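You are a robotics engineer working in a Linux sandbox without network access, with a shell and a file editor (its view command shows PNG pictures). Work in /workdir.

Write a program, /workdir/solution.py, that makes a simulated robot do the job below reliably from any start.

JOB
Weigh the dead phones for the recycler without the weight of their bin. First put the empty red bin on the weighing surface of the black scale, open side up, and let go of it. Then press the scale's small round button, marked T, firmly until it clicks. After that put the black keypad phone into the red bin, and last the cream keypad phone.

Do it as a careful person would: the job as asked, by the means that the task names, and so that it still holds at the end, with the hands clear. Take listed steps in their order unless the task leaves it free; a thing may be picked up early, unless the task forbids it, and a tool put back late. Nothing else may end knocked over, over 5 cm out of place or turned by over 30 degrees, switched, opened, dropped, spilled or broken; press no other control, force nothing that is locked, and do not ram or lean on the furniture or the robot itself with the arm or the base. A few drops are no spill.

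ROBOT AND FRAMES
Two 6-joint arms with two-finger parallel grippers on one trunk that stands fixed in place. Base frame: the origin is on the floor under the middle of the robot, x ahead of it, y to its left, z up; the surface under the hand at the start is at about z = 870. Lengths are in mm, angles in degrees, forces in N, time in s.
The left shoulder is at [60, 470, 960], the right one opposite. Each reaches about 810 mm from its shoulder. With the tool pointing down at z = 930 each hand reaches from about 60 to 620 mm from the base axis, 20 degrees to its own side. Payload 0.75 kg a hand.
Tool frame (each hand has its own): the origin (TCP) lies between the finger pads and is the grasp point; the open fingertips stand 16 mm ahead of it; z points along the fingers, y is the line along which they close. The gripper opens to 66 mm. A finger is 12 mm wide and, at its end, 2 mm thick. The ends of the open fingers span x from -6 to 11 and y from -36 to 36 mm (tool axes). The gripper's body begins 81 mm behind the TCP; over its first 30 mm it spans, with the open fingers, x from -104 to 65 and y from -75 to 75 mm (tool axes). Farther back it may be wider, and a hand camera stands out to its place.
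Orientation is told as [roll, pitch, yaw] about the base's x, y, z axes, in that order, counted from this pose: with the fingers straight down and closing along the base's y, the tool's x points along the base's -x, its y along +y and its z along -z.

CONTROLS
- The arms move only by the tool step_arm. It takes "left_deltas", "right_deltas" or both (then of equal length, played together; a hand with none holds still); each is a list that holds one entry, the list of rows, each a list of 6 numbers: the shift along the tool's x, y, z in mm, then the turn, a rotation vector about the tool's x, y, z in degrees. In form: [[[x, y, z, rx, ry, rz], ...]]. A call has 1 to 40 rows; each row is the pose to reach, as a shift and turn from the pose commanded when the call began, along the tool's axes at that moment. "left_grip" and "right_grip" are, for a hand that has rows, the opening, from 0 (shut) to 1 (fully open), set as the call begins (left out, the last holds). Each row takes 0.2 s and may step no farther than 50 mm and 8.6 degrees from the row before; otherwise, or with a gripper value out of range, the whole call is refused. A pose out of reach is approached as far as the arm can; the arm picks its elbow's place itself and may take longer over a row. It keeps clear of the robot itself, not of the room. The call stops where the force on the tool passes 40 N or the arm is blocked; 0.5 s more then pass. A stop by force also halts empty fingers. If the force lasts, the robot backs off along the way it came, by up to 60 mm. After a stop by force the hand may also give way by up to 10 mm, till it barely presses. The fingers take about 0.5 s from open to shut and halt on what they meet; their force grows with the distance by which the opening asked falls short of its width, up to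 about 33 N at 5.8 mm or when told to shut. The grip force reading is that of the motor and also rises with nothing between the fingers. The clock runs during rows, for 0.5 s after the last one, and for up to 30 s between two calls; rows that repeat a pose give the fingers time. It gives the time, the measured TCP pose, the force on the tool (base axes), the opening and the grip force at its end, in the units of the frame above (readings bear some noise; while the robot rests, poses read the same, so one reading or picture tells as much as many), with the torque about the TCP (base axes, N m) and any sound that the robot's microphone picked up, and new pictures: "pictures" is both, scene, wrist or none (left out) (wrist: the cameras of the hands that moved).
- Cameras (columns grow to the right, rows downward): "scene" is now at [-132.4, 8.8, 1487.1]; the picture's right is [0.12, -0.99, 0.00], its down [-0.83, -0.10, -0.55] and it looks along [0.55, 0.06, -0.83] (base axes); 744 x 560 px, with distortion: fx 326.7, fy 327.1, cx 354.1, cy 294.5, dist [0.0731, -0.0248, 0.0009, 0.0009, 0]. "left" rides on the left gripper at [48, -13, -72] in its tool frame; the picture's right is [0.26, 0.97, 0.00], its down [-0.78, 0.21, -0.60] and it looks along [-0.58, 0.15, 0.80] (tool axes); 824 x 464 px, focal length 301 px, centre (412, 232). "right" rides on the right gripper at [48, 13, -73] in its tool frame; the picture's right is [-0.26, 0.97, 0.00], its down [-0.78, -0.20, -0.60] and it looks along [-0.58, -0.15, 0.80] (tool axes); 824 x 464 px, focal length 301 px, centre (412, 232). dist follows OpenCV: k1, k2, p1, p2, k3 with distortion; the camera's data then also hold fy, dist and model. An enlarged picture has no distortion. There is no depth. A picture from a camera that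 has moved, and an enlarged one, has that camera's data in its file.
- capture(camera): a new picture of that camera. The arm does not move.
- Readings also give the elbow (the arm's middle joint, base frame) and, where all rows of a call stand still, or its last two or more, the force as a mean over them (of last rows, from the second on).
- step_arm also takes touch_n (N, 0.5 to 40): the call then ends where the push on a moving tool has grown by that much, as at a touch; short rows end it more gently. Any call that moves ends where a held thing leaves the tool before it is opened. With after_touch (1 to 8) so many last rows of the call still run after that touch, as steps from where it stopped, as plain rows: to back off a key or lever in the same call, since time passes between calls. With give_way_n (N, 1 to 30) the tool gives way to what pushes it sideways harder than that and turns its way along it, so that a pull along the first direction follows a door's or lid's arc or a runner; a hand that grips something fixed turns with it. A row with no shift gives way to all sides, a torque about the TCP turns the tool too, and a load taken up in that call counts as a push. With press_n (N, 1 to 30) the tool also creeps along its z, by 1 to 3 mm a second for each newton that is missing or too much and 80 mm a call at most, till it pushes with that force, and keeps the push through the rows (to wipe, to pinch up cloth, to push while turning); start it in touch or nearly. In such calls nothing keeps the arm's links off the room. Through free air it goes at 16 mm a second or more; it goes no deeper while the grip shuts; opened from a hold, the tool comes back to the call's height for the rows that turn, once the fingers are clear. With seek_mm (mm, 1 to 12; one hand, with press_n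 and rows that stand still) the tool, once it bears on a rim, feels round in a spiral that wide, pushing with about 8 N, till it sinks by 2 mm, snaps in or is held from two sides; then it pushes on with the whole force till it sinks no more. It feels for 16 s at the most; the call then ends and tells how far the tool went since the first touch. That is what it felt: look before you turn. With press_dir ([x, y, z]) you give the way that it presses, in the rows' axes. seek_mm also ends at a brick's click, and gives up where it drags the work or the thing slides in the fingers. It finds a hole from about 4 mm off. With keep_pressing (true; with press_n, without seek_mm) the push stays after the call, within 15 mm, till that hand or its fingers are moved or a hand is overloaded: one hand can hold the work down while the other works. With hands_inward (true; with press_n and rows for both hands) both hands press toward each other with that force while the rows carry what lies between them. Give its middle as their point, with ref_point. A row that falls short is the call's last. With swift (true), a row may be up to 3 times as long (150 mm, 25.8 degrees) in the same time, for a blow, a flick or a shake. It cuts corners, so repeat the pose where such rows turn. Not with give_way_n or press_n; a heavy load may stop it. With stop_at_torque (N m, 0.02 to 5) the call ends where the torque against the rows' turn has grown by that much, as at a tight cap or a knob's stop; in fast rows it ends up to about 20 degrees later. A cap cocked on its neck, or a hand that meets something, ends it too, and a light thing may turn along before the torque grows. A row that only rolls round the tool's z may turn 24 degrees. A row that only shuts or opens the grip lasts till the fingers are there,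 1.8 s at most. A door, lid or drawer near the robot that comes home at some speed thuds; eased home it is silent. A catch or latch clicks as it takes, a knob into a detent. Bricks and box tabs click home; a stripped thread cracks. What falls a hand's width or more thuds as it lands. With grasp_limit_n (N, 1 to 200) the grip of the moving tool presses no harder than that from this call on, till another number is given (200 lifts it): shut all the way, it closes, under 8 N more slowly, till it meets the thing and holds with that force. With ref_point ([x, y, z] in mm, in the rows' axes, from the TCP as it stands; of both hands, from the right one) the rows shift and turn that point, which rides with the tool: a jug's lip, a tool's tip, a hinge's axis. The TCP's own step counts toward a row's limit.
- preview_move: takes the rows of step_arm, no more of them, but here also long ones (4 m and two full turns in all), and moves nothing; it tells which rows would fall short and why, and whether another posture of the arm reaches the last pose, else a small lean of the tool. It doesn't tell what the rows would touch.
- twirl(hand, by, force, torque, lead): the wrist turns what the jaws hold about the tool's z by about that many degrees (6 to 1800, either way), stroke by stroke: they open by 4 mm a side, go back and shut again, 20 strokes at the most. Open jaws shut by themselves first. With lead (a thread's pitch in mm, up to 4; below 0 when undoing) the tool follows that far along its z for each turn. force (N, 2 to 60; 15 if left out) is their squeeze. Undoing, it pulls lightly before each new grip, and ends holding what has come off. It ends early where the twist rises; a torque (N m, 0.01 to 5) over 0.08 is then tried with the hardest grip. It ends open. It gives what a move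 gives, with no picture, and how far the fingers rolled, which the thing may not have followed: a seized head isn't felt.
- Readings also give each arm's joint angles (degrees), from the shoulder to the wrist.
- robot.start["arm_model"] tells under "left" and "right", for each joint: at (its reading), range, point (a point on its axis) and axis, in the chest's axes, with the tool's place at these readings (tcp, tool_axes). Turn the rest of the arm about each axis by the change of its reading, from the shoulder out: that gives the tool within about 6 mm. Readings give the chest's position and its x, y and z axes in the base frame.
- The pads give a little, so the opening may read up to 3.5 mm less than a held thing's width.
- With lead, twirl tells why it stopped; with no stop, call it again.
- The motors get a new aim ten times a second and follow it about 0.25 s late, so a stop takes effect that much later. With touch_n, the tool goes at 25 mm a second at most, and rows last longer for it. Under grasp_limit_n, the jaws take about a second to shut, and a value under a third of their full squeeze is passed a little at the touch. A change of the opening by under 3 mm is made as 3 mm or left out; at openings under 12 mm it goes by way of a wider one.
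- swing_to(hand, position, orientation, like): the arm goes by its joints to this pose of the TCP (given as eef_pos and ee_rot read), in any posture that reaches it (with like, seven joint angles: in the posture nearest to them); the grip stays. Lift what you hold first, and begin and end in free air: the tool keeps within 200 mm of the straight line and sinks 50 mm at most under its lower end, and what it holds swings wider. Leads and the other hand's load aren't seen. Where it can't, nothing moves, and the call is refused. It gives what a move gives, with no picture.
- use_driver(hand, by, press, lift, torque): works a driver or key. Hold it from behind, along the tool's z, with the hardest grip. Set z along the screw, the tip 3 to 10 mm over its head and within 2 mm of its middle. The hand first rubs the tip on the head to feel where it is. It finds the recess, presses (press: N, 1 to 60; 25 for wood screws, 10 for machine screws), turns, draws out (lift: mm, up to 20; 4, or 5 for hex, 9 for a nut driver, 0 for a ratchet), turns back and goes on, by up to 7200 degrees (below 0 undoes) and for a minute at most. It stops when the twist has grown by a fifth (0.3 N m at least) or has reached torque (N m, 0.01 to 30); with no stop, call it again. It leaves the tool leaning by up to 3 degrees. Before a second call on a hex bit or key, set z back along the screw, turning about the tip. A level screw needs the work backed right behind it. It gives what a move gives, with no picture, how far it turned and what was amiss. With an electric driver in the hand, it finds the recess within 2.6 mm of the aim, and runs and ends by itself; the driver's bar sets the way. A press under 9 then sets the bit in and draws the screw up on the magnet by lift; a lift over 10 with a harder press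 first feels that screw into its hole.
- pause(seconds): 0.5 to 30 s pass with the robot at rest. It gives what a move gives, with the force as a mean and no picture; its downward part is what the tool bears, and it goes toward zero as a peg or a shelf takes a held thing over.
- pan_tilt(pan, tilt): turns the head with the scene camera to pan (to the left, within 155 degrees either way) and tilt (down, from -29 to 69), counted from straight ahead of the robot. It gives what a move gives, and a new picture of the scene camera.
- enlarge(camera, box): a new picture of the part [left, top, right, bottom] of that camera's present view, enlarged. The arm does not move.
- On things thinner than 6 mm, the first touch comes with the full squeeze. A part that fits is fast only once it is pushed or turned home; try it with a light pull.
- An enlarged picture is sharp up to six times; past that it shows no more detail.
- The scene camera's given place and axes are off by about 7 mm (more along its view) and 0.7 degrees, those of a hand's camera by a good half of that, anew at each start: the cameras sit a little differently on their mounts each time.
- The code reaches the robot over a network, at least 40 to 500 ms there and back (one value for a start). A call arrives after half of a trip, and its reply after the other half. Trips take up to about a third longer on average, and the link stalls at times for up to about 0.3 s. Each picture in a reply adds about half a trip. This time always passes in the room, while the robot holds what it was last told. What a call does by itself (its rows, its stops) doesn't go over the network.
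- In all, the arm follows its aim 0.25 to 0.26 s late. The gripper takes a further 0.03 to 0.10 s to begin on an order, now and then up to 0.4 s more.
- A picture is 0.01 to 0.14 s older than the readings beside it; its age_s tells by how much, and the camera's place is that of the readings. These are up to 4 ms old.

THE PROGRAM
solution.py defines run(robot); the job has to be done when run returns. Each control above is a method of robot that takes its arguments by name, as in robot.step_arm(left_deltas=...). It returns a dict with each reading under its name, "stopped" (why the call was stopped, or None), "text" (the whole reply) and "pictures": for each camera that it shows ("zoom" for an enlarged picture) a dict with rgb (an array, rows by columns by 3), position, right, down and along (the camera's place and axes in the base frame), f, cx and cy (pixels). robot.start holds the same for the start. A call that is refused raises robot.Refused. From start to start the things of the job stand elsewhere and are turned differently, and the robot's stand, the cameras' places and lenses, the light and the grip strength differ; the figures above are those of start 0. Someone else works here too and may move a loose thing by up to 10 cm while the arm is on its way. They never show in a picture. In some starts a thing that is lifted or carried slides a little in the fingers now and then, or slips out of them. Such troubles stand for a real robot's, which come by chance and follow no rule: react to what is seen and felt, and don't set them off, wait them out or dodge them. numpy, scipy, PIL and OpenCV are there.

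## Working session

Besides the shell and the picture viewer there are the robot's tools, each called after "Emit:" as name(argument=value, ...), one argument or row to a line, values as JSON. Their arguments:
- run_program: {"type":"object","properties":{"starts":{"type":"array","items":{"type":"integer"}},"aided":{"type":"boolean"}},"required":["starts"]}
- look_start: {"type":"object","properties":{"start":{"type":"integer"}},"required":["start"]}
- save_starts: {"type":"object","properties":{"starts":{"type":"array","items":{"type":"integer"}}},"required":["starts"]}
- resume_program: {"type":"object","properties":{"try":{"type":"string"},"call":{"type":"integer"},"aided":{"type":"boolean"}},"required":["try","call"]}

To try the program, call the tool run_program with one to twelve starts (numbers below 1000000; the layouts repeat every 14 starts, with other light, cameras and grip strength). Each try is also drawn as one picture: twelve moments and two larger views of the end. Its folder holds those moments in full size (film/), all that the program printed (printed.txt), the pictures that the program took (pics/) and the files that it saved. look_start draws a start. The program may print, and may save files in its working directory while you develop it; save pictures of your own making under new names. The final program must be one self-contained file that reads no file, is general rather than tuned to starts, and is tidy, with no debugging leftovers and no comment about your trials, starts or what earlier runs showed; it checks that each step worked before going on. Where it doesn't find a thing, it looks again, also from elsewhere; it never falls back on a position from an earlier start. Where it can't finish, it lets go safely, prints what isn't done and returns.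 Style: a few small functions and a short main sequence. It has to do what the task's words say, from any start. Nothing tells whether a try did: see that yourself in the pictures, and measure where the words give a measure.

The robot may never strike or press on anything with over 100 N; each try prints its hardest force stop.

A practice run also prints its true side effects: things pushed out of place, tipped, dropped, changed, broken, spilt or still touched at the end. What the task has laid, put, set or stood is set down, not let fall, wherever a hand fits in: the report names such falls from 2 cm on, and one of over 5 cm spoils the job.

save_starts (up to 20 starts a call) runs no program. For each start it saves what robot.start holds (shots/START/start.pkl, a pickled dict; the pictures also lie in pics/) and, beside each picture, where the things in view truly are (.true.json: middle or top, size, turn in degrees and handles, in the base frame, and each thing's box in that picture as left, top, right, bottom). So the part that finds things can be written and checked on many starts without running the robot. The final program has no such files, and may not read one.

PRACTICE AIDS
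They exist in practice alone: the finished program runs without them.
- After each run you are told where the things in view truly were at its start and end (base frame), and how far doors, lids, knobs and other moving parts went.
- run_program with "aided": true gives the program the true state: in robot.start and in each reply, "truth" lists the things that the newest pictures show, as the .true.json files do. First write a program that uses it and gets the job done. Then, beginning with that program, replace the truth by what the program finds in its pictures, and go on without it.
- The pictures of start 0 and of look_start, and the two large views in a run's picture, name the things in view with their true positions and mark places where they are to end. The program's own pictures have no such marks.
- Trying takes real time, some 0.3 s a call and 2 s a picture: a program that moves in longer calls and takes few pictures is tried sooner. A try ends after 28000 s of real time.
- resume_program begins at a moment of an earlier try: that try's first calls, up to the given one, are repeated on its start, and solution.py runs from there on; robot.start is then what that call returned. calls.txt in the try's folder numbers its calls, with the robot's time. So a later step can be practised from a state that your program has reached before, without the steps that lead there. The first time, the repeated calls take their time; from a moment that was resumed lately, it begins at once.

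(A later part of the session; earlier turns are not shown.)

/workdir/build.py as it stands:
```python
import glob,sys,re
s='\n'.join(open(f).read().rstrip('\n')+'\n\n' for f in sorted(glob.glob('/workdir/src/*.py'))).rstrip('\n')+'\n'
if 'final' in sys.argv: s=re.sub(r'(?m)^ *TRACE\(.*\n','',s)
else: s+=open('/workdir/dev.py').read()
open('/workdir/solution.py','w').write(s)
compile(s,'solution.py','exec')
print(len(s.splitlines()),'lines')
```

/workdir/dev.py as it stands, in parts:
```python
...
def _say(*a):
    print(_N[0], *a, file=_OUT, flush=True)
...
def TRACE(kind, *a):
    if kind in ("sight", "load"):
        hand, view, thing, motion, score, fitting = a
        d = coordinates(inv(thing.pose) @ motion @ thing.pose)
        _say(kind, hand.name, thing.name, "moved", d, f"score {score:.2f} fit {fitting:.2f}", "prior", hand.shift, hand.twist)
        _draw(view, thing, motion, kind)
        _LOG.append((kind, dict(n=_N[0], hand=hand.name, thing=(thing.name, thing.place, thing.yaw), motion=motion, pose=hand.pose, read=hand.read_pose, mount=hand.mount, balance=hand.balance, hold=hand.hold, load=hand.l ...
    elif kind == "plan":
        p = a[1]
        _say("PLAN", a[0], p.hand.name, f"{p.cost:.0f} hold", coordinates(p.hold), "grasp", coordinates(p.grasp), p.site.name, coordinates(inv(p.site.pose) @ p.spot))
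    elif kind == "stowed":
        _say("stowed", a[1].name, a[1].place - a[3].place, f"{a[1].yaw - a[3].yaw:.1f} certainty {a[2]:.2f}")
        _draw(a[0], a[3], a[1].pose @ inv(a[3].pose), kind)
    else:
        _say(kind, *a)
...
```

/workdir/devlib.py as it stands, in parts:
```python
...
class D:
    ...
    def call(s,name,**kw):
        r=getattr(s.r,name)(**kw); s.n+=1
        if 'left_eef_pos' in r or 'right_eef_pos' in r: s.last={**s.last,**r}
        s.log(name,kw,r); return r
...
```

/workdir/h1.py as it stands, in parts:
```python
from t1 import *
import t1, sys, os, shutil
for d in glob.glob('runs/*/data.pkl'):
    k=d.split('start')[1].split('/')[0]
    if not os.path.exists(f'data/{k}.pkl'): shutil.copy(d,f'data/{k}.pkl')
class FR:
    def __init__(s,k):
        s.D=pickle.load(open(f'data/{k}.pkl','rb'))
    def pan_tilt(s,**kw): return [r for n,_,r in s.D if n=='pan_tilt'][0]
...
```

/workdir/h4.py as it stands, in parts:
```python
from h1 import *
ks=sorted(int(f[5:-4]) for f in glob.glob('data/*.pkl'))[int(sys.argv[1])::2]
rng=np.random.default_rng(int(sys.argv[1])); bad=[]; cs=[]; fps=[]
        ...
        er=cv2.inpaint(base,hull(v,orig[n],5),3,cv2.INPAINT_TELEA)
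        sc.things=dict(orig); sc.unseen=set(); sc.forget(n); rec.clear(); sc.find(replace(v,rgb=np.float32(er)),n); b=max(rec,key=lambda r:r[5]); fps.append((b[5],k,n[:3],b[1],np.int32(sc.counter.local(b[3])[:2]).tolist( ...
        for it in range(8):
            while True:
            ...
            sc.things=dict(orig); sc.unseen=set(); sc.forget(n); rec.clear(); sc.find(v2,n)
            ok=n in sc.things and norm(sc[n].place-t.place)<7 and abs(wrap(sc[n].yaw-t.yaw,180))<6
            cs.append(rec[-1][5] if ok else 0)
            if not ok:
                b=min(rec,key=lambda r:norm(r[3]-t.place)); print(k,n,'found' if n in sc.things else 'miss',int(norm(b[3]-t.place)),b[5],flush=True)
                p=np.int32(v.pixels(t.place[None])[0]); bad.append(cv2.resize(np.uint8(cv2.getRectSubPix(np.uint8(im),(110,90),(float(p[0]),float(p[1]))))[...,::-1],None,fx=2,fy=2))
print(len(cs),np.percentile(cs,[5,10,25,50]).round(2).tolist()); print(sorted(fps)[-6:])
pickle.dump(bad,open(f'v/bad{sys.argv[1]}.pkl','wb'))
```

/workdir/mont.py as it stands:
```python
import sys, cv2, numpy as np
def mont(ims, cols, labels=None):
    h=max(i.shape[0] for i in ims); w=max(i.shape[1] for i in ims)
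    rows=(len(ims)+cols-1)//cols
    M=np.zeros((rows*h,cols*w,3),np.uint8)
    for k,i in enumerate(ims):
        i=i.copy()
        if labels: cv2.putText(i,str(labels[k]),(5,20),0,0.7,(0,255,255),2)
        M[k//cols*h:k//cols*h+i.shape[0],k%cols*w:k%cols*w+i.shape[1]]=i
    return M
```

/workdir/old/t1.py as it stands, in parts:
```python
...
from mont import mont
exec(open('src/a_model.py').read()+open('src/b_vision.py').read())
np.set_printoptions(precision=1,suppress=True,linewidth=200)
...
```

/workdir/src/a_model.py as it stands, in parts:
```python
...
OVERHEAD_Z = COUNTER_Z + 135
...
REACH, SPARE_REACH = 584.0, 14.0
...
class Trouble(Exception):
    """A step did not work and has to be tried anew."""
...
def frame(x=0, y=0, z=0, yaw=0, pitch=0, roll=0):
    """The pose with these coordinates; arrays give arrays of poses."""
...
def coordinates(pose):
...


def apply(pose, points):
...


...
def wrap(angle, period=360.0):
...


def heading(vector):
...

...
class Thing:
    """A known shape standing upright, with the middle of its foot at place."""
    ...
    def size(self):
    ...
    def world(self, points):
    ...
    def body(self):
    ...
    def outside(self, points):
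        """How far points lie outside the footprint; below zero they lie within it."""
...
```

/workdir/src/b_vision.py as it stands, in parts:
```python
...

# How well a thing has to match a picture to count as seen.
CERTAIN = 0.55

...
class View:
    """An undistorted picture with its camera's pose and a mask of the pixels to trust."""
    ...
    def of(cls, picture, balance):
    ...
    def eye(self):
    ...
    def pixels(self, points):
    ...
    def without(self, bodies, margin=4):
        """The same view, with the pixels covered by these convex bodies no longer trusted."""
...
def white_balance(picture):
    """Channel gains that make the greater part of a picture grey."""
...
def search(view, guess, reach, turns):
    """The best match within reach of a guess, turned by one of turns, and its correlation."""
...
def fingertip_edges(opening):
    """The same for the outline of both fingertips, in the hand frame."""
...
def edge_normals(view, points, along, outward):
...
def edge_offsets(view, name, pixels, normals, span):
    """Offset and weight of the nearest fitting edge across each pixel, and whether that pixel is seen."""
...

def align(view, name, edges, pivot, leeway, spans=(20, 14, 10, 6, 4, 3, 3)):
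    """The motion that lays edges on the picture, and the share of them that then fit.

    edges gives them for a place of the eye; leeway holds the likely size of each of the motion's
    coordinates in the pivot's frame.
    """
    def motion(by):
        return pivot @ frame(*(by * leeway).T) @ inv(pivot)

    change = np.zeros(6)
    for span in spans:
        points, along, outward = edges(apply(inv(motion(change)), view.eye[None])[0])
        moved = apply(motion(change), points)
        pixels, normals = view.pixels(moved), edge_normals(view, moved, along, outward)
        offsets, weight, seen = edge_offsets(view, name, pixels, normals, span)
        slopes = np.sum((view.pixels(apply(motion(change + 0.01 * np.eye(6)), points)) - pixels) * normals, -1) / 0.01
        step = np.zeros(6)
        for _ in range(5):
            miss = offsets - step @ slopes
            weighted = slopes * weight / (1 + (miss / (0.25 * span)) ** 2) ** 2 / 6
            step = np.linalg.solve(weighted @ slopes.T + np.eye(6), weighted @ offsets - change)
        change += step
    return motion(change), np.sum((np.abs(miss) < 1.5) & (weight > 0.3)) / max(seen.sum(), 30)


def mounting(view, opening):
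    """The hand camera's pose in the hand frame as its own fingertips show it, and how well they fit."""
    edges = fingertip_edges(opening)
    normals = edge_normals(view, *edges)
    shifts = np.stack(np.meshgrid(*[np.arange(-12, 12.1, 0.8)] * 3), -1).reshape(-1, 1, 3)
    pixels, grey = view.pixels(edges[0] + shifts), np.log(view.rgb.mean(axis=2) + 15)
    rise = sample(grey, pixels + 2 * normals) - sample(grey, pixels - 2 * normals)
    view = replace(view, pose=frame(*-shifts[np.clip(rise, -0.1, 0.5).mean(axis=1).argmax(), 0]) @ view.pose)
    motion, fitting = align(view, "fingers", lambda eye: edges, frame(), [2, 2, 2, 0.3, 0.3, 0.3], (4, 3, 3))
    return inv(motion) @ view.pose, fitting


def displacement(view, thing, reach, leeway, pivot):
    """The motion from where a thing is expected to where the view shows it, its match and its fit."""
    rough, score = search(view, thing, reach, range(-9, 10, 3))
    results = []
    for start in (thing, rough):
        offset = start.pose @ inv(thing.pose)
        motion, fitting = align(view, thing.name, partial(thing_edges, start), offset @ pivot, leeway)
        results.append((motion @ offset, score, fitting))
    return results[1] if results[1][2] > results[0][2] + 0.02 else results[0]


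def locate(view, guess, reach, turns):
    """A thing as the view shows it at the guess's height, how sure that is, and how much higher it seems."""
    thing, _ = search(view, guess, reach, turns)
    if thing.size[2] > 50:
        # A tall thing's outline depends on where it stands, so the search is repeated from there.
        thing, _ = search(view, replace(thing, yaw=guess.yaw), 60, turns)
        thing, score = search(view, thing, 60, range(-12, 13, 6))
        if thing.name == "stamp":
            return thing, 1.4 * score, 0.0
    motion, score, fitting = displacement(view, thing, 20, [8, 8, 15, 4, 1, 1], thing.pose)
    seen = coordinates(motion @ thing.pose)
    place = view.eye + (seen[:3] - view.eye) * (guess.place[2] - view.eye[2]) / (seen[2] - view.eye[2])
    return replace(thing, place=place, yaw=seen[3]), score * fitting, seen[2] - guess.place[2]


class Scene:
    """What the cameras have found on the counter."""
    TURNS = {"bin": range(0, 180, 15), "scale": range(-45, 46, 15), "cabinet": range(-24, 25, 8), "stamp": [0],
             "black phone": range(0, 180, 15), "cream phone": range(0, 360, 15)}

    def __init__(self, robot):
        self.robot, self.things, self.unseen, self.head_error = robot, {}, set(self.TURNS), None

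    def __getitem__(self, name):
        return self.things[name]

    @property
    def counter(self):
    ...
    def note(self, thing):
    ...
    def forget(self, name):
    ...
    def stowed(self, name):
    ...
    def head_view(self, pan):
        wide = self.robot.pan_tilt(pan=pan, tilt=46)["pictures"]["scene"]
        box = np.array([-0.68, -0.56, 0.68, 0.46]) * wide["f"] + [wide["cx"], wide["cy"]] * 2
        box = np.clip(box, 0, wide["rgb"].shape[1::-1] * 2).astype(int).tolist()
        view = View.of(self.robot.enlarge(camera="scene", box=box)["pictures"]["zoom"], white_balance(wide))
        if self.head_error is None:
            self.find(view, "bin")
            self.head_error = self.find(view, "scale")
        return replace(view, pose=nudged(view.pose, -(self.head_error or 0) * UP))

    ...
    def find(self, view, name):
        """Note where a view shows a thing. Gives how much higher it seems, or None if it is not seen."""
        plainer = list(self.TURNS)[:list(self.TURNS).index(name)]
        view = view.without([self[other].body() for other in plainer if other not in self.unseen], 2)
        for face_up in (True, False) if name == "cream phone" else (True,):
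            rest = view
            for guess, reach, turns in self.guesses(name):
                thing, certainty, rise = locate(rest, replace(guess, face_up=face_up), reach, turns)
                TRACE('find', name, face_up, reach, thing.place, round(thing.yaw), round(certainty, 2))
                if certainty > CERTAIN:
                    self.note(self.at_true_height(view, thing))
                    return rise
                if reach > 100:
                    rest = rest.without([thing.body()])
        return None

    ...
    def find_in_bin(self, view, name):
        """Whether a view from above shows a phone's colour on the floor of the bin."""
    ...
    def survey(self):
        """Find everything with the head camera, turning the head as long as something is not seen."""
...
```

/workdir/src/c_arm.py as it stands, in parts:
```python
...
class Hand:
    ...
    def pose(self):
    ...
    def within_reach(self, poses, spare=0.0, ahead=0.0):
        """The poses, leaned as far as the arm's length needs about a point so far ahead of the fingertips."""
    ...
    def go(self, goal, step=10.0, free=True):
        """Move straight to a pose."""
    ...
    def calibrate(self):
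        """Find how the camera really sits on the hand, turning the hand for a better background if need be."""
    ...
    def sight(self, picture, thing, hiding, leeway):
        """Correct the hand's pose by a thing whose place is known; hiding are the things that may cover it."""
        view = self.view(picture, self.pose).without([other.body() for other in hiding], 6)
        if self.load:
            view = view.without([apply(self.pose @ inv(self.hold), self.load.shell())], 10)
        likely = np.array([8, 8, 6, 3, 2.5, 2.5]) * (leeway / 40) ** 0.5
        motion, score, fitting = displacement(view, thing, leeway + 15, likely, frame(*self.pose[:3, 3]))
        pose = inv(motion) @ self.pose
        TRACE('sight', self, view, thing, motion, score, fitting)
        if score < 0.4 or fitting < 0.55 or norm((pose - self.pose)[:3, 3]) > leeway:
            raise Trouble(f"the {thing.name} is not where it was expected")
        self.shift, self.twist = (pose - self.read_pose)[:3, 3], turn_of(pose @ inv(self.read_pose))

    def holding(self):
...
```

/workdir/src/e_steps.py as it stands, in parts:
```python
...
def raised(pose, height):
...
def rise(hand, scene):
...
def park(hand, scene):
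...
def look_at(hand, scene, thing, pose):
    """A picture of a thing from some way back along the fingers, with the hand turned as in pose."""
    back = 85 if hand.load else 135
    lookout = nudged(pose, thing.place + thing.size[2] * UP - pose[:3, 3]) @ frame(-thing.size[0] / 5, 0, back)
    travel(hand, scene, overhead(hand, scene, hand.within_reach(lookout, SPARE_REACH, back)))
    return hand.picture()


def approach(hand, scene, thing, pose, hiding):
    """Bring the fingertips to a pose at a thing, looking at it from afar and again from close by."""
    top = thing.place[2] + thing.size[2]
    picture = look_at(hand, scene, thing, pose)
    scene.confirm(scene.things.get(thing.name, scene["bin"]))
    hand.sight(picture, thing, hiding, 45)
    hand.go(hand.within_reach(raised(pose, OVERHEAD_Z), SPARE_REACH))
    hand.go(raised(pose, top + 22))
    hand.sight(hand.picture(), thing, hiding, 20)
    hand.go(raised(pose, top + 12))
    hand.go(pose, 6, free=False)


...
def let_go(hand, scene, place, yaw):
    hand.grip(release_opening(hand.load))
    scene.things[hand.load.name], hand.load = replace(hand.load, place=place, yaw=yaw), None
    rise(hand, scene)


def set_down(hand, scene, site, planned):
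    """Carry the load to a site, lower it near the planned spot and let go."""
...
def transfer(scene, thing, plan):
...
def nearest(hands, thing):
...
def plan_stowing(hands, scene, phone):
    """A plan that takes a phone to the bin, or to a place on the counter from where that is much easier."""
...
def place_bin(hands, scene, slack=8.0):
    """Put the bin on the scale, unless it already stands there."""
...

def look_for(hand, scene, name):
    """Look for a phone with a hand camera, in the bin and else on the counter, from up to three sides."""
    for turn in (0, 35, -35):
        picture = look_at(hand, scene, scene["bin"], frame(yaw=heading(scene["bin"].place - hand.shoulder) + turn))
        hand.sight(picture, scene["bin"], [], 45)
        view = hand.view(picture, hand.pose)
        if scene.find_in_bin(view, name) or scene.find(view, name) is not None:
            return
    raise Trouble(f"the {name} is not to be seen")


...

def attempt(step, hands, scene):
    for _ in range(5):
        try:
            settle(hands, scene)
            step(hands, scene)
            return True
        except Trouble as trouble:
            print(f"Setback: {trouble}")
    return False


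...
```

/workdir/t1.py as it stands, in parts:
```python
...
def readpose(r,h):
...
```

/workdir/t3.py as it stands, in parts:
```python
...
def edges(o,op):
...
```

```bash
cd /workdir && python - <<'EOF'
def sub(path, old, new, count=1):
    s=open(path).read()
    assert old in s, (path, old)
    open(path,'w').write(s.replace(old,new,count))
b='src/b_vision.py'
sub(b,'''        for face_up in (True, False)''','''        if "phone" in name and "cabinet" in self.things:
            view = replace(view, clear=view.clear - view.without([self.counter.body()], 0).clear)
        for face_up in (True, False)''')
sub(b,'CERTAIN = 0.55','CERTAIN = 0.45')
sub('h4.py','-t.place)<7 and abs(wrap(sc[n].yaw-t.yaw,180))<6','-t.place)<12 and abs(wrap(sc[n].yaw-t.yaw,180))<8')
sub('h4.py',"print(k,n,'found' if n in sc.things else 'miss',int(norm(b[3]-t.place)),b[5],flush=True)","lab=f\"{k} {'F' if n in sc.things else 'm'} {int(norm(b[3]-t.place))} {b[5]}\"")
sub('h4.py',"bad.append(cv2.resize(np.uint8(cv2.getRectSubPix(np.uint8(im),(110,90),(float(p[0]),float(p[1]))))[...,::-1],None,fx=2,fy=2))","bad.append((lab,cv2.resize(np.uint8(cv2.getRectSubPix(cv2.polylines(np.uint8(im),[np.int32(v.pixels(sc.counter.body()))],True,(0,255,0)),(110,90),(float(p[0]),float(p[1]))))[...,::-1],None,fx=2,fy=2)))")
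sub('h4.py',"print(len(cs),","print(len(cs),len(bad),")
sub('h4.py',"range(8)","range(5)")
sub('h4.py',"fps.append((b[5],","fps.append((float(b[5]),")
EOF
cat > h4.sh <<'EOF'
export OMP_NUM_THREADS=1 OPENBLAS_NUM_THREADS=1; (python h4.py 0 > v/p1.txt 2>&1 & python h4.py 1 > v/p2.txt 2>&1; wait); tail -n 4 v/p1.txt v/p2.txt; python -c "
import pickle,cv2
from mont import mont
b=pickle.load(open('v/bad0.pkl','rb'))+pickle.load(open('v/bad1.pkl','rb')); b=b[::len(b)//35+1]
cv2.imwrite('v/a.jpg',mont([x[1] for x in b],7,[x[0] for x in b]))"
EOF
sh h4.sh
```

```text
==> v/p1.txt <==
125 31 [0.0, 0.0, 0.46, 0.63]
[(0.28, 55, 'bla', True, [-201, -196]), (0.38, 66, 'bla', True, [-316, 210]), (0.39, 43, 'bla', True, [-315, -242]), (0.4, 34, 'bla', True, [-313, -117]), (0.42, 68, 'bla', True, [-314, -240]), (0.44, 57, 'bla', True, [-314, -131])]

==> v/p2.txt <==
115 26 [0.0, 0.0, 0.46, 0.64]
[(0.24, 56, 'bla', True, [137, -186]), (0.29, 48, 'bla', True, [-237, 319]), (0.36, 42, 'cre', False, [-252, 275]), (0.42, 58, 'bla', True, [-315, -133]), (0.46, 69, 'bla', True, [-316, 112]), (0.49, 64, 'bla', True, [-312, 39])]
```

View /workdir/v/a.jpg

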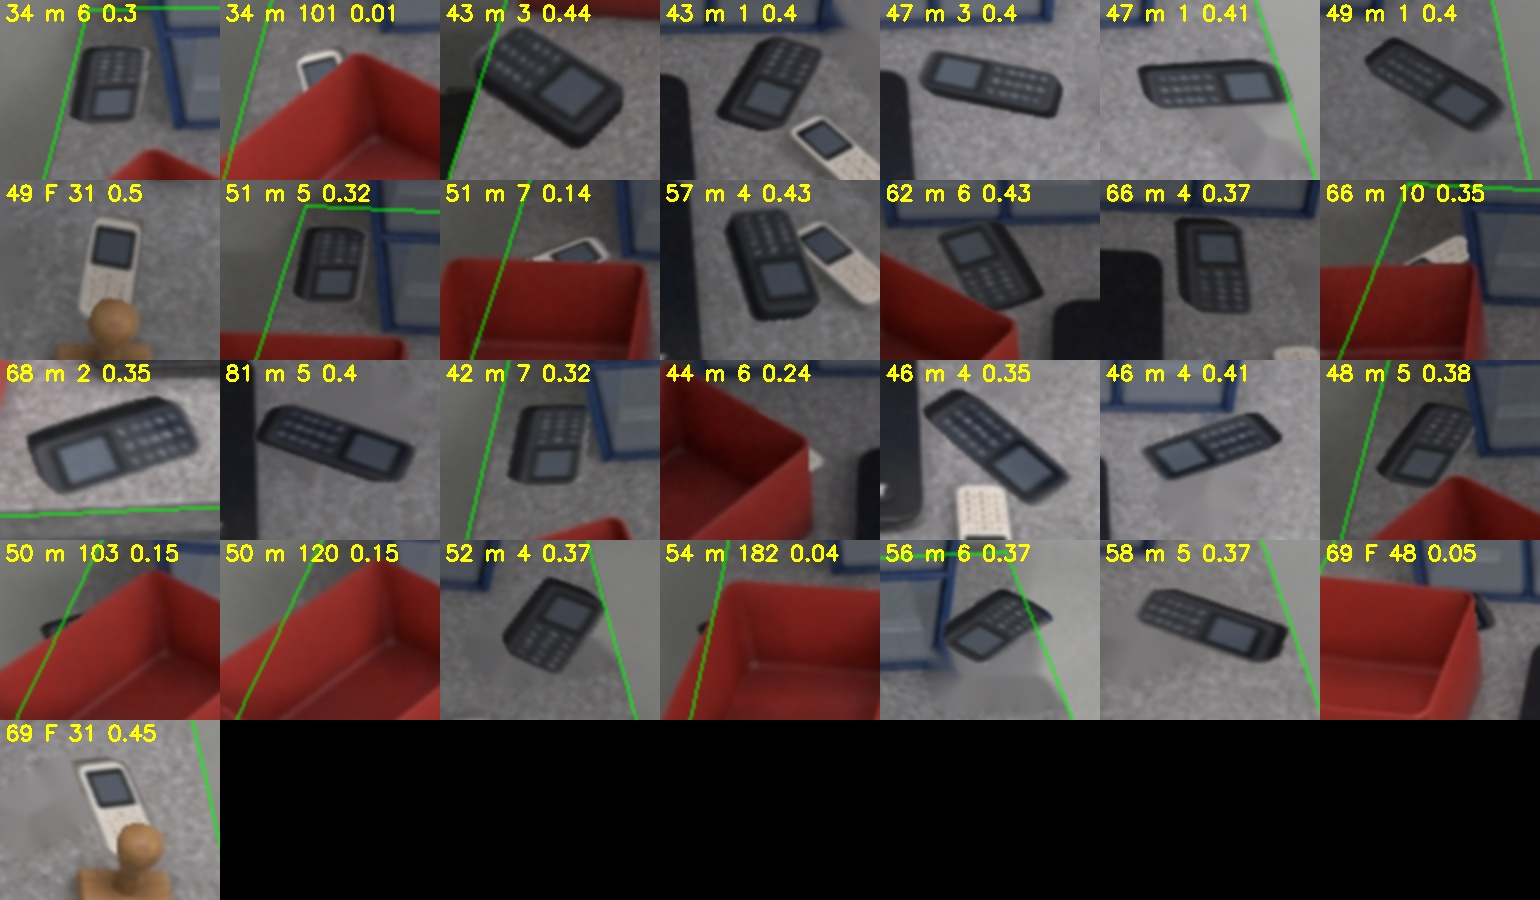

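```bash
cd /workdir && python - <<'EOF'
def sub(path, old, new, count=1):
    s=open(path).read()
    assert old in s, (path, old)
    open(path,'w').write(s.replace(old,new,count))
def between(path, first, last, new):
    s=open(path).read(); i=s.index(first); j=s.index(last,i) if last else len(s)
    open(path,'w').write(s[:i]+new+s[j:])
b,c,e='src/b_vision.py','src/c_arm.py','src/e_steps.py'
between(b,'def align(','def mounting','''def align(view, name, edges, start, pivot, leeway, spans=(20, 14, 10, 6, 4, 3, 3)):
    """The motion near start that lays edges on the picture, the share of them that then fit, and how unlikely it is.

    edges gives them for a place of the eye; leeway holds the likely size of each of the motion's
    coordinates in the pivot's frame.
    """
    def motion(by):
        return pivot @ frame(*(by * leeway).T) @ inv(pivot)

    change = coordinates(inv(pivot) @ start @ pivot) / leeway
    for span in spans:
        points, along, outward = edges(apply(inv(motion(change)), view.eye[None])[0])
        moved, turn = apply(motion(change), points), motion(change)[:3, :3].T
        pixels, normals = view.pixels(moved), edge_normals(view, moved, along @ turn, outward @ turn)
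        offsets, weight, seen = edge_offsets(view, name, pixels, normals, span)
        slopes = np.sum((view.pixels(apply(motion(change + 0.01 * np.eye(6)), points)) - pixels) * normals, -1) / 0.01
        step = np.zeros(6)
        for _ in range(5):
            miss = offsets - step @ slopes
            weighted = slopes * weight / (1 + (miss / (0.25 * span)) ** 2) ** 2 / 6
            step = np.linalg.solve(weighted @ slopes.T + np.eye(6), weighted @ offsets - change)
        change += step
    return motion(change), np.sum((np.abs(miss) < 1.5) & (weight > 0.3)) / max(seen.sum(), 30), norm(change)


''')
sub(b,'''    motion, fitting = align(view, "fingers", lambda eye: edges, frame(), [2, 2, 2, 0.3, 0.3, 0.3], (4, 3, 3))''',
'''    motion, fitting, _ = align(view, "fingers", lambda eye: edges, frame(), frame(), [2] * 3 + [0.3] * 3, (4, 3, 3))''')
between(b,'def displacement(','class Scene','''def displacement(view, thing, reach, leeway, pivot):
    """The motion from where a thing is expected to where the view shows it, its match and its fit."""
    tilts = [(0, 0), (6, 0), (-6, 0), (0, 6), (0, -6)] if leeway[4] > 1 else [(0, 0)]
    starts, scores = [frame()], []
    for pitch, roll in tilts:
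        tilt = pivot @ frame(pitch=pitch, roll=roll) @ inv(pivot)
        rough, score = search(replace(view, pose=inv(tilt) @ view.pose), thing, reach, range(-9, 10, 3))
        starts.append(tilt @ rough.pose @ inv(thing.pose))
        scores.append(score)
    results = [align(view, thing.name, partial(thing_edges, thing), start, pivot, leeway) for start in starts]
    motion, fitting, _ = max(results, key=lambda result: result[1] - 0.02 * result[2])
    return motion, max(scores), fitting


def refined(view, thing):
    """A thing as the view shows it at the same height, how sure that is, and how much higher it seems."""
    motion, score, fitting = displacement(view, thing, 20, [10, 10, 15, 5, 1, 1], thing.pose)
    seen = coordinates(motion @ thing.pose)
    place = view.eye + (seen[:3] - view.eye) * (thing.place[2] - view.eye[2]) / (seen[2] - view.eye[2])
    return replace(thing, place=place, yaw=seen[3]), score * fitting, seen[2] - thing.place[2]


def locate(view, guess, reach, turns):
    """The same for the best match within reach of a guess."""
    thing, _ = search(view, guess, reach, turns)
    if thing.size[2] > 50:
        # A tall thing's outline depends on where it stands, so the search is repeated from there.
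        thing, _ = search(view, replace(thing, yaw=guess.yaw), 60, turns)
        thing, score = search(view, thing, 60, range(-12, 13, 6))
        if thing.name == "stamp":
            return thing, 1.2 * score, 0.0
    matches = [thing]
    if thing.mark:
        matches.append(replace(thing, place=thing.world(np.array([2 * thing.mark[0], 0, 0])), yaw=thing.yaw + 180))
    return max((refined(view, match) for match in matches), key=lambda result: result[1])


''')
sub(b,'''                if certainty > CERTAIN:
                    self.note''','''                if certainty > CERTAIN and not (on_counter and self.counter.outside(thing.place) > -5):
                    self.note''')
sub(b,'''        if "phone" in name and "cabinet" in self.things:
            view = replace''','''        on_counter = "phone" in name and "cabinet" in self.things
        if on_counter:
            view = replace''')
sub(c,'likely = np.array([8, 8, 6, 3, 2.5, 2.5]) * (leeway / 40) ** 0.5','likely = np.array([9, 9, 6, 4, 3.5, 3.5]) * (leeway / 45) ** 0.5')

sub(e,'frame(-thing.size[0] / 5, 0, back)','frame(-ahead, 0, back)')
sub(e,'    back = 85 if hand.load else 135\n','    ahead, back = min(thing.size[0] / 3, 33), 85 if hand.load else 135\n')
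sub(e,'''    hand.go(hand.within_reach(raised(pose, OVERHEAD_Z), SPARE_REACH))
    hand.go(raised(pose, top + 22))
    hand.sight(hand.picture(), thing, hiding, 20)
''','''    hand.go(hand.within_reach(raised(pose, max(OVERHEAD_Z, top + 80)), SPARE_REACH))
    for height in (60, 22):
        hand.go(raised(pose, top + height))
        hand.sight(hand.picture(), thing, hiding, 20)
''')
sub(e,'looking at it from afar and again from close by','looking at it from afar and twice more on the way down')
sub(e,'''    scene.things[hand.load.name], hand.load = replace(hand.load, place=place, yaw=yaw), None
''','''    scene.note(replace(hand.load, place=place, yaw=yaw))
    hand.load = None
''')
between(e,'def look_for','def attempt','''def seen_in_bin(hand, scene, name):
    """Whether a hand camera shows a phone in the bin, from any of three sides."""
    for turn in (0, 35, -35):
        picture = look_at(hand, scene, scene["bin"], frame(yaw=heading(scene["bin"].place - hand.shoulder) + turn))
        hand.sight(picture, scene["bin"], [], 45)
        if scene.find_in_bin(hand.view(picture, hand.pose), name):
            return True
    return False


def scout(hands, scene, name):
    """Search the counter with the hand cameras for a phone that the head camera does not see."""
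    for hand in hands:
        for x in (-220, -110, 0, 100):
            mark = Thing(name, scene.counter.world(np.array([x, 200 * hand.side, 70])))
            picture = look_at(hand, scene, mark, scene.counter.pose)
            if scene.find(hand.view(picture, hand.pose), name) is not None:
                break
        park(hand, scene)
        if name not in scene.unseen:
            return
    raise Trouble(f"the {name} is not to be seen")


def stow(hands, scene, name):
    """Put a phone in the bin, by way of a handier place on the counter if no hand can do so at once."""
    hand = nearest(hands, scene["bin"])
    for _ in range(4):
        if scene.stowed(name) or name in scene.unseen:
            if seen_in_bin(hand, scene, name):
                return
            scene.forget(name)
        settle(hands, scene)
        place_bin(hands, scene)
        if name in scene.unseen:
            scout(hands, scene, name)
        plan = plan_stowing(hands, scene, scene[name])
        transfer(scene, scene[name], plan)
        hand = plan.hand
    raise Trouble(f"the {name} is not in the bin")


def settle(hands, scene):
    """Put back what the hands still hold, park them and look at the counter anew."""
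    for hand, other in (hands, hands[::-1]):
        if hand.mount is None:
            hand.calibrate()
        if not hand.shift.any():
            # Most of a hand's measured shift is the head camera's error, which both hands share.
            hand.shift = other.shift
    away = [hand for hand in hands if norm(hand.pose[:2, 3] - hand.home[:2, 3]) > 60]
    for hand in away:
        if hand.load and hand.holding():
            rise(hand, scene)
            set_down(hand, scene, scene["scale"] if hand.load.name == "bin" else scene.counter, hand.load.pose)
        hand.load = None
        park(hand, scene)
    if away or scene.unseen:
        scene.survey()


''')
sub('dev.py','''    elif kind == "stowed":''','''    elif kind == "find":
        if a[5] < 0.65: _say(kind, *a)
    elif kind == "stowed":''')
EOF
sh h4.sh; export OMP_NUM_THREADS=1 OPENBLAS_NUM_THREADS=1; (python h3.py n 0 > v/p1.txt 2>&1 & python h3.py n 1 > v/p2.txt 2>&1; wait); cat v/p1.txt v/p2.txt | grep -c MISS; head -n 2 v/p1.txt; python build.py
```

```text
==> v/p1.txt <==
125 34 [0.0, 0.0, 0.0, 0.62]
[(0.27, 55, 'bla', True, [-201, -197]), (0.37, 68, 'bla', True, [-315, -133]), (0.38, 43, 'bla', True, [-315, -165]), (0.39, 66, 'bla', True, [-316, 209]), (0.43, 34, 'bla', True, [-313, -36]), (0.46, 57, 'bla', True, [-314, -125])]

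==> v/p2.txt <==
115 33 [0.0, 0.0, 0.0, 0.62]
[(0.23, 56, 'bla', True, [137, -186]), (0.28, 44, 'bla', True, [-193, 243]), (0.29, 42, 'cre', False, [-245, 275]), (0.42, 58, 'bla', True, [-315, -134]), (0.46, 69, 'bla', True, [-315, 108]), (0.48, 64, 'bla', True, [-312, 243])]
0
34 -8 [-7 -3] | bin 0.81 0.86 4mm+0 | sca 0.79 0.82 0mm+1 | cab 0.80  | sta 0.80 8mm+6 | bla 0.76 1mm-0 | cre 0.76 2mm+0  4s
39 -1 [  2 -16] | bin 0.85 0.86 3mm-1 | sca 0.84 0.84 0mm-1 | cab 0.83  | sta 0.79 1mm-12 | bla 0.79 2mm-0 | cre 0.83 3mm-0  4s
1227 lines
```

```bash
cd /workdir && sed -i 's/^# How well a thing has to match a picture to count as seen.$/# How well a thing has to match a picture to count as seen, and to count as seen beyond doubt./; s/^CERTAIN = 0.45/LIKELY, CERTAIN = 0.37, 0.55/; s/if certainty > CERTAIN and not/if certainty > LIKELY and not/' src/b_vision.py && sh h4.sh | cut -c1-60; python build.py
```

```text
==> v/p1.txt <==
125 16 [0.0, 0.0, 0.44, 0.62]
[(0.27, 55, 'bla', True, [-201, -197]), (0.37, 68, 'bla', Tr

==> v/p2.txt <==
115 21 [0.0, 0.0, 0.42, 0.62]
[(0.23, 56, 'bla', True, [137, -186]), (0.28, 44, 'bla', Tru
1227 lines
```

View /workdir/v/a.jpg

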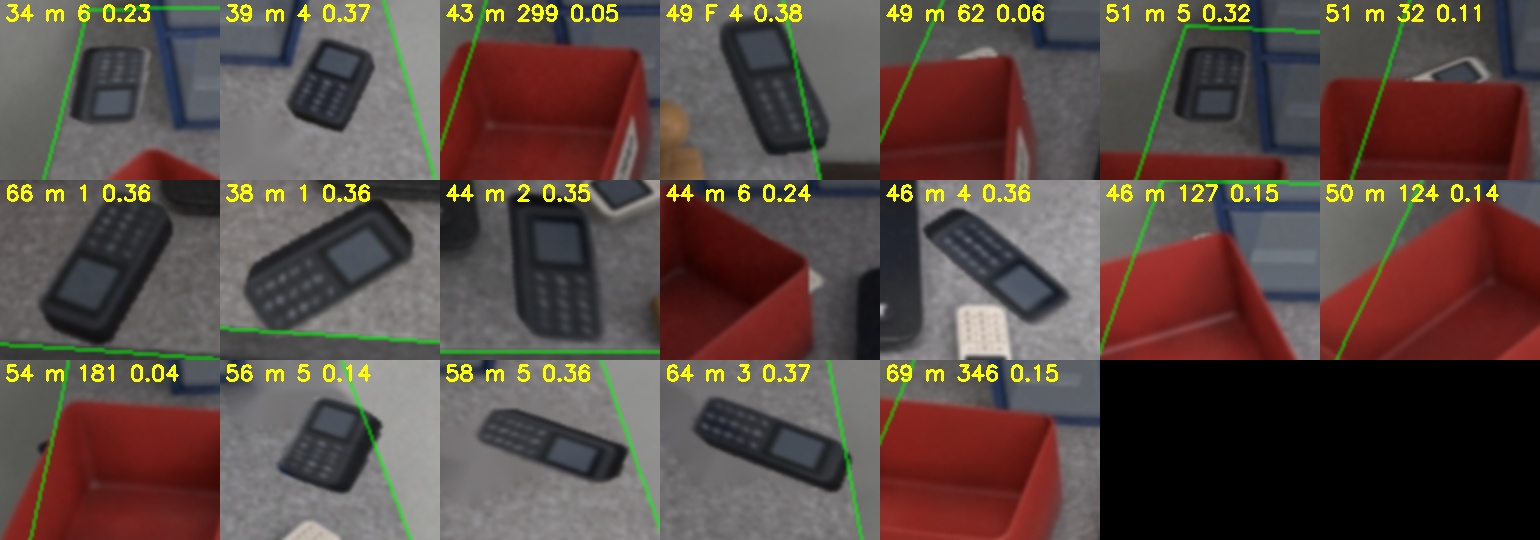

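```bash
cd /workdir && python - <<'EOF'
def sub(path, old, new, count=1):
    s=open(path).read()
    assert old in s, (path, old)
    open(path,'w').write(s.replace(old,new,count))
sub('src/b_vision.py','''                if certainty > LIKELY and not (on_counter and self.counter.outside(thing.place) > -5):
''','''                astray = on_counter and self.counter.outside(thing.place) > -5
                if certainty > (LIKELY if reach > 100 else CERTAIN) and not astray:
''')
EOF
cat > h5.py <<'EOF'
from h1 import *
ims=[];labs=[]
for k in sorted(int(f[5:-4]) for f in glob.glob('data/*.pkl')):
    fr=FR(k); out=[]
    for n,kw,r in fr.D:
        if n!='capture': continue
        h=kw['camera']; p=r['pictures'][h]; v=View.of(p,white_balance(p))
        if h+'_eef_pos' in r: rp=readpose(r,h)
        else:
            st=pickle.load(open('shots/0/start.pkl','rb')); rp=v.pose@inv(inv(readpose(st,h))@View.of(st['pictures'][h],1).pose)
        v=replace(v,pose=inv(rp)@v.pose); m,f=mounting(v,66.)
        out.append(f'{h[0]} {f:.2f} {np.int32(np.round((m-v.pose)[:3,3]))}')
        if f<0.81 or (k==38 and h=='right'):
            im=p['rgb'][...,::-1].copy()
            for q in replace(v,pose=m).pixels(fingertip_edges(66.)[0]): cv2.circle(im,tuple(np.int32(q*16)),16,(0,255,0),-1,cv2.LINE_AA,4)
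            ims.append(im[90:330,170:650]); labs.append(f'{k}{h[0]} {f:.2f}')
    print(k,' | '.join(out))
cv2.imwrite('v/a.jpg',mont(ims,3,labs))
EOF
export OMP_NUM_THREADS=1 OPENBLAS_NUM_THREADS=1; python h5.py | sed 's/  */ /g'; python build.py
```

```text
34 l 1.00 [-1 -1 1] | r 1.00 [ 4 -1 0]
38 l 1.00 [-4 -1 4] | r 1.00 [-3 2 4]
39 l 1.00 [-1 3 6] | r 0.99 [-3 2 8]
42 l 0.83 [-4 1 2] | r 0.94 [-1 6 2]
43 l 1.00 [-6 5 8] | r 0.99 [3 5 1]
44 l 1.00 [3 3 2] | r 1.00 [-2 1 6]
45 l 0.99 [ 2 -2 -2] | r 0.99 [ 1 -3 -5]
46 l 1.00 [-2 0 6] | r 1.00 [3 1 2]
47 l 0.96 [0 0 4] | r 0.75 [-2 -1 -1] | r 0.83 [-3 -1 -1] | r 0.83 [-3 -1 -1]
48 l 1.00 [ 8 0 -6] | r 1.00 [0 4 0]
49 l 1.00 [-5 -3 5] | r 1.00 [ 2 -1 -1]
50 l 1.00 [-6 -2 5] | r 1.00 [-6 2 0]
51 l 1.00 [ -1 5 -10] | r 1.00 [-4 4 5]
52 l 0.82 [-3 -1 -1] | r 0.97 [1 3 1]
53 l 1.00 [-3 2 0] | r 1.00 [3 2 0]
54 l 1.00 [-3 2 11] | r 1.00 [-3 -3 -3]
55 l 1.00 [-2 -1 -3] | r 0.99 [-3 -6 2]
56 l 0.81 [2 4 0] | l 0.75 [2 4 0] | l 0.89 [2 4 0] | r 1.00 [-3 3 3]
57 l 0.99 [1 5 0] | r 1.00 [1 2 0]
58 l 1.00 [-2 -4 3] | r 1.00 [-1 -2 -7]
62 l 1.00 [ 1 0 -1] | r 1.00 [-5 -2 5]
64 l 1.00 [ 8 2 -2] | r 0.99 [-1 -1 4]
66 l 0.68 [0 0 6] | l 0.67 [-1 -1 7] | l 1.00 [-1 -1 7] | r 1.00 [-3 -3 -2]
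67 l 1.00 [ 0 -1 -3] | r 0.99 [0 1 2]
68 l 1.00 [ 1 -1 2] | r 1.00 [0 1 3]
69 l 1.00 [-6 -2 10] | r 1.00 [ 3 0 -4]
81 l 1.00 [-3 4 0] | r 0.99 [-1 2 1]
1228 lines
```

View /workdir/v/a.jpg

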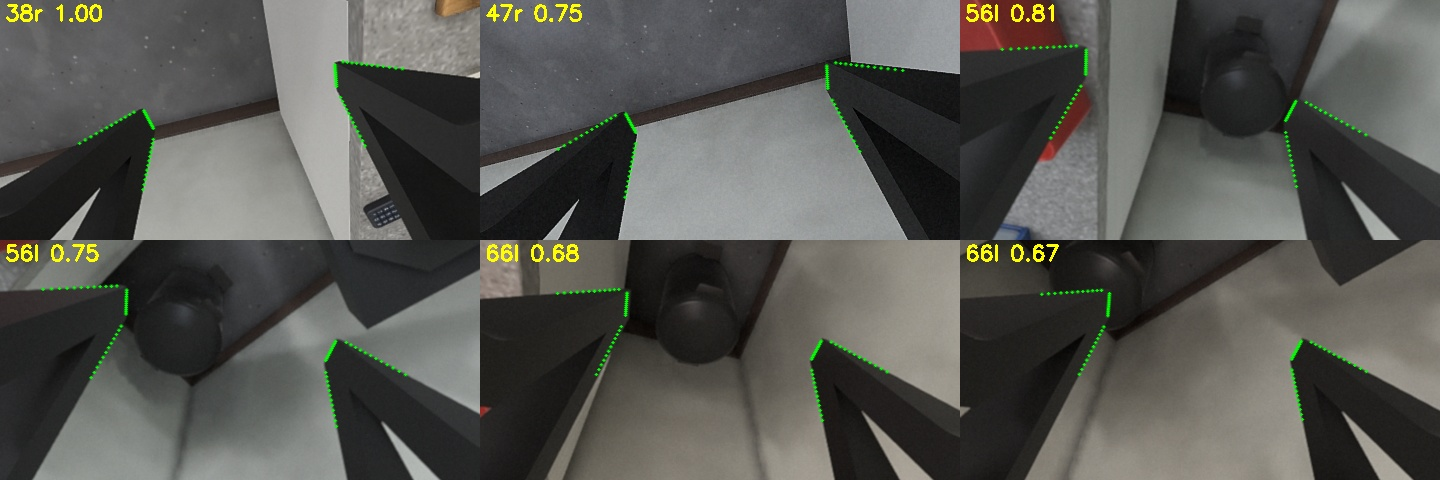

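```bash
cd /workdir && ls && wc -l src/*.py solution.py && cat build.py
```

```text
an2.py
an3.py
an4.py
an5.py
an6.py
ana.py
build.py
collect.py
data
dev.py
devlib.py
e1.py
e2.py
e3.py
h1.py
h2.py
h3.py
h4.py
h4.sh
h5.py
lg.py
mm.py
mont.py
old
pics
pl.sh
runs
shots
solution.py
src
start0
t1.py
t10.py
t11.py
t12.py
t13.py
t14.py
t15.py
t16.py
t17.py
t18.py
t19.py
t2.py
t3.py
t4.py
t5.py
t6.py
t7.py
t8.py
t9.py
v
   206 src/a_model.py
   352 src/b_vision.py
   181 src/c_arm.py
   184 src/d_plan.py
   236 src/e_steps.py
  1228 solution.py
  2387 total
import glob,sys,re
s='\n'.join(open(f).read().rstrip('\n')+'\n\n' for f in sorted(glob.glob('/workdir/src/*.py'))).rstrip('\n')+'\n'
if 'final' in sys.argv: s=re.sub(r'(?m)^ *TRACE\(.*\n','',s)
else: s+=open('/workdir/dev.py').read()
open('/workdir/solution.py','w').write(s)
compile(s,'solution.py','exec')
print(len(s.splitlines()),'lines')
```

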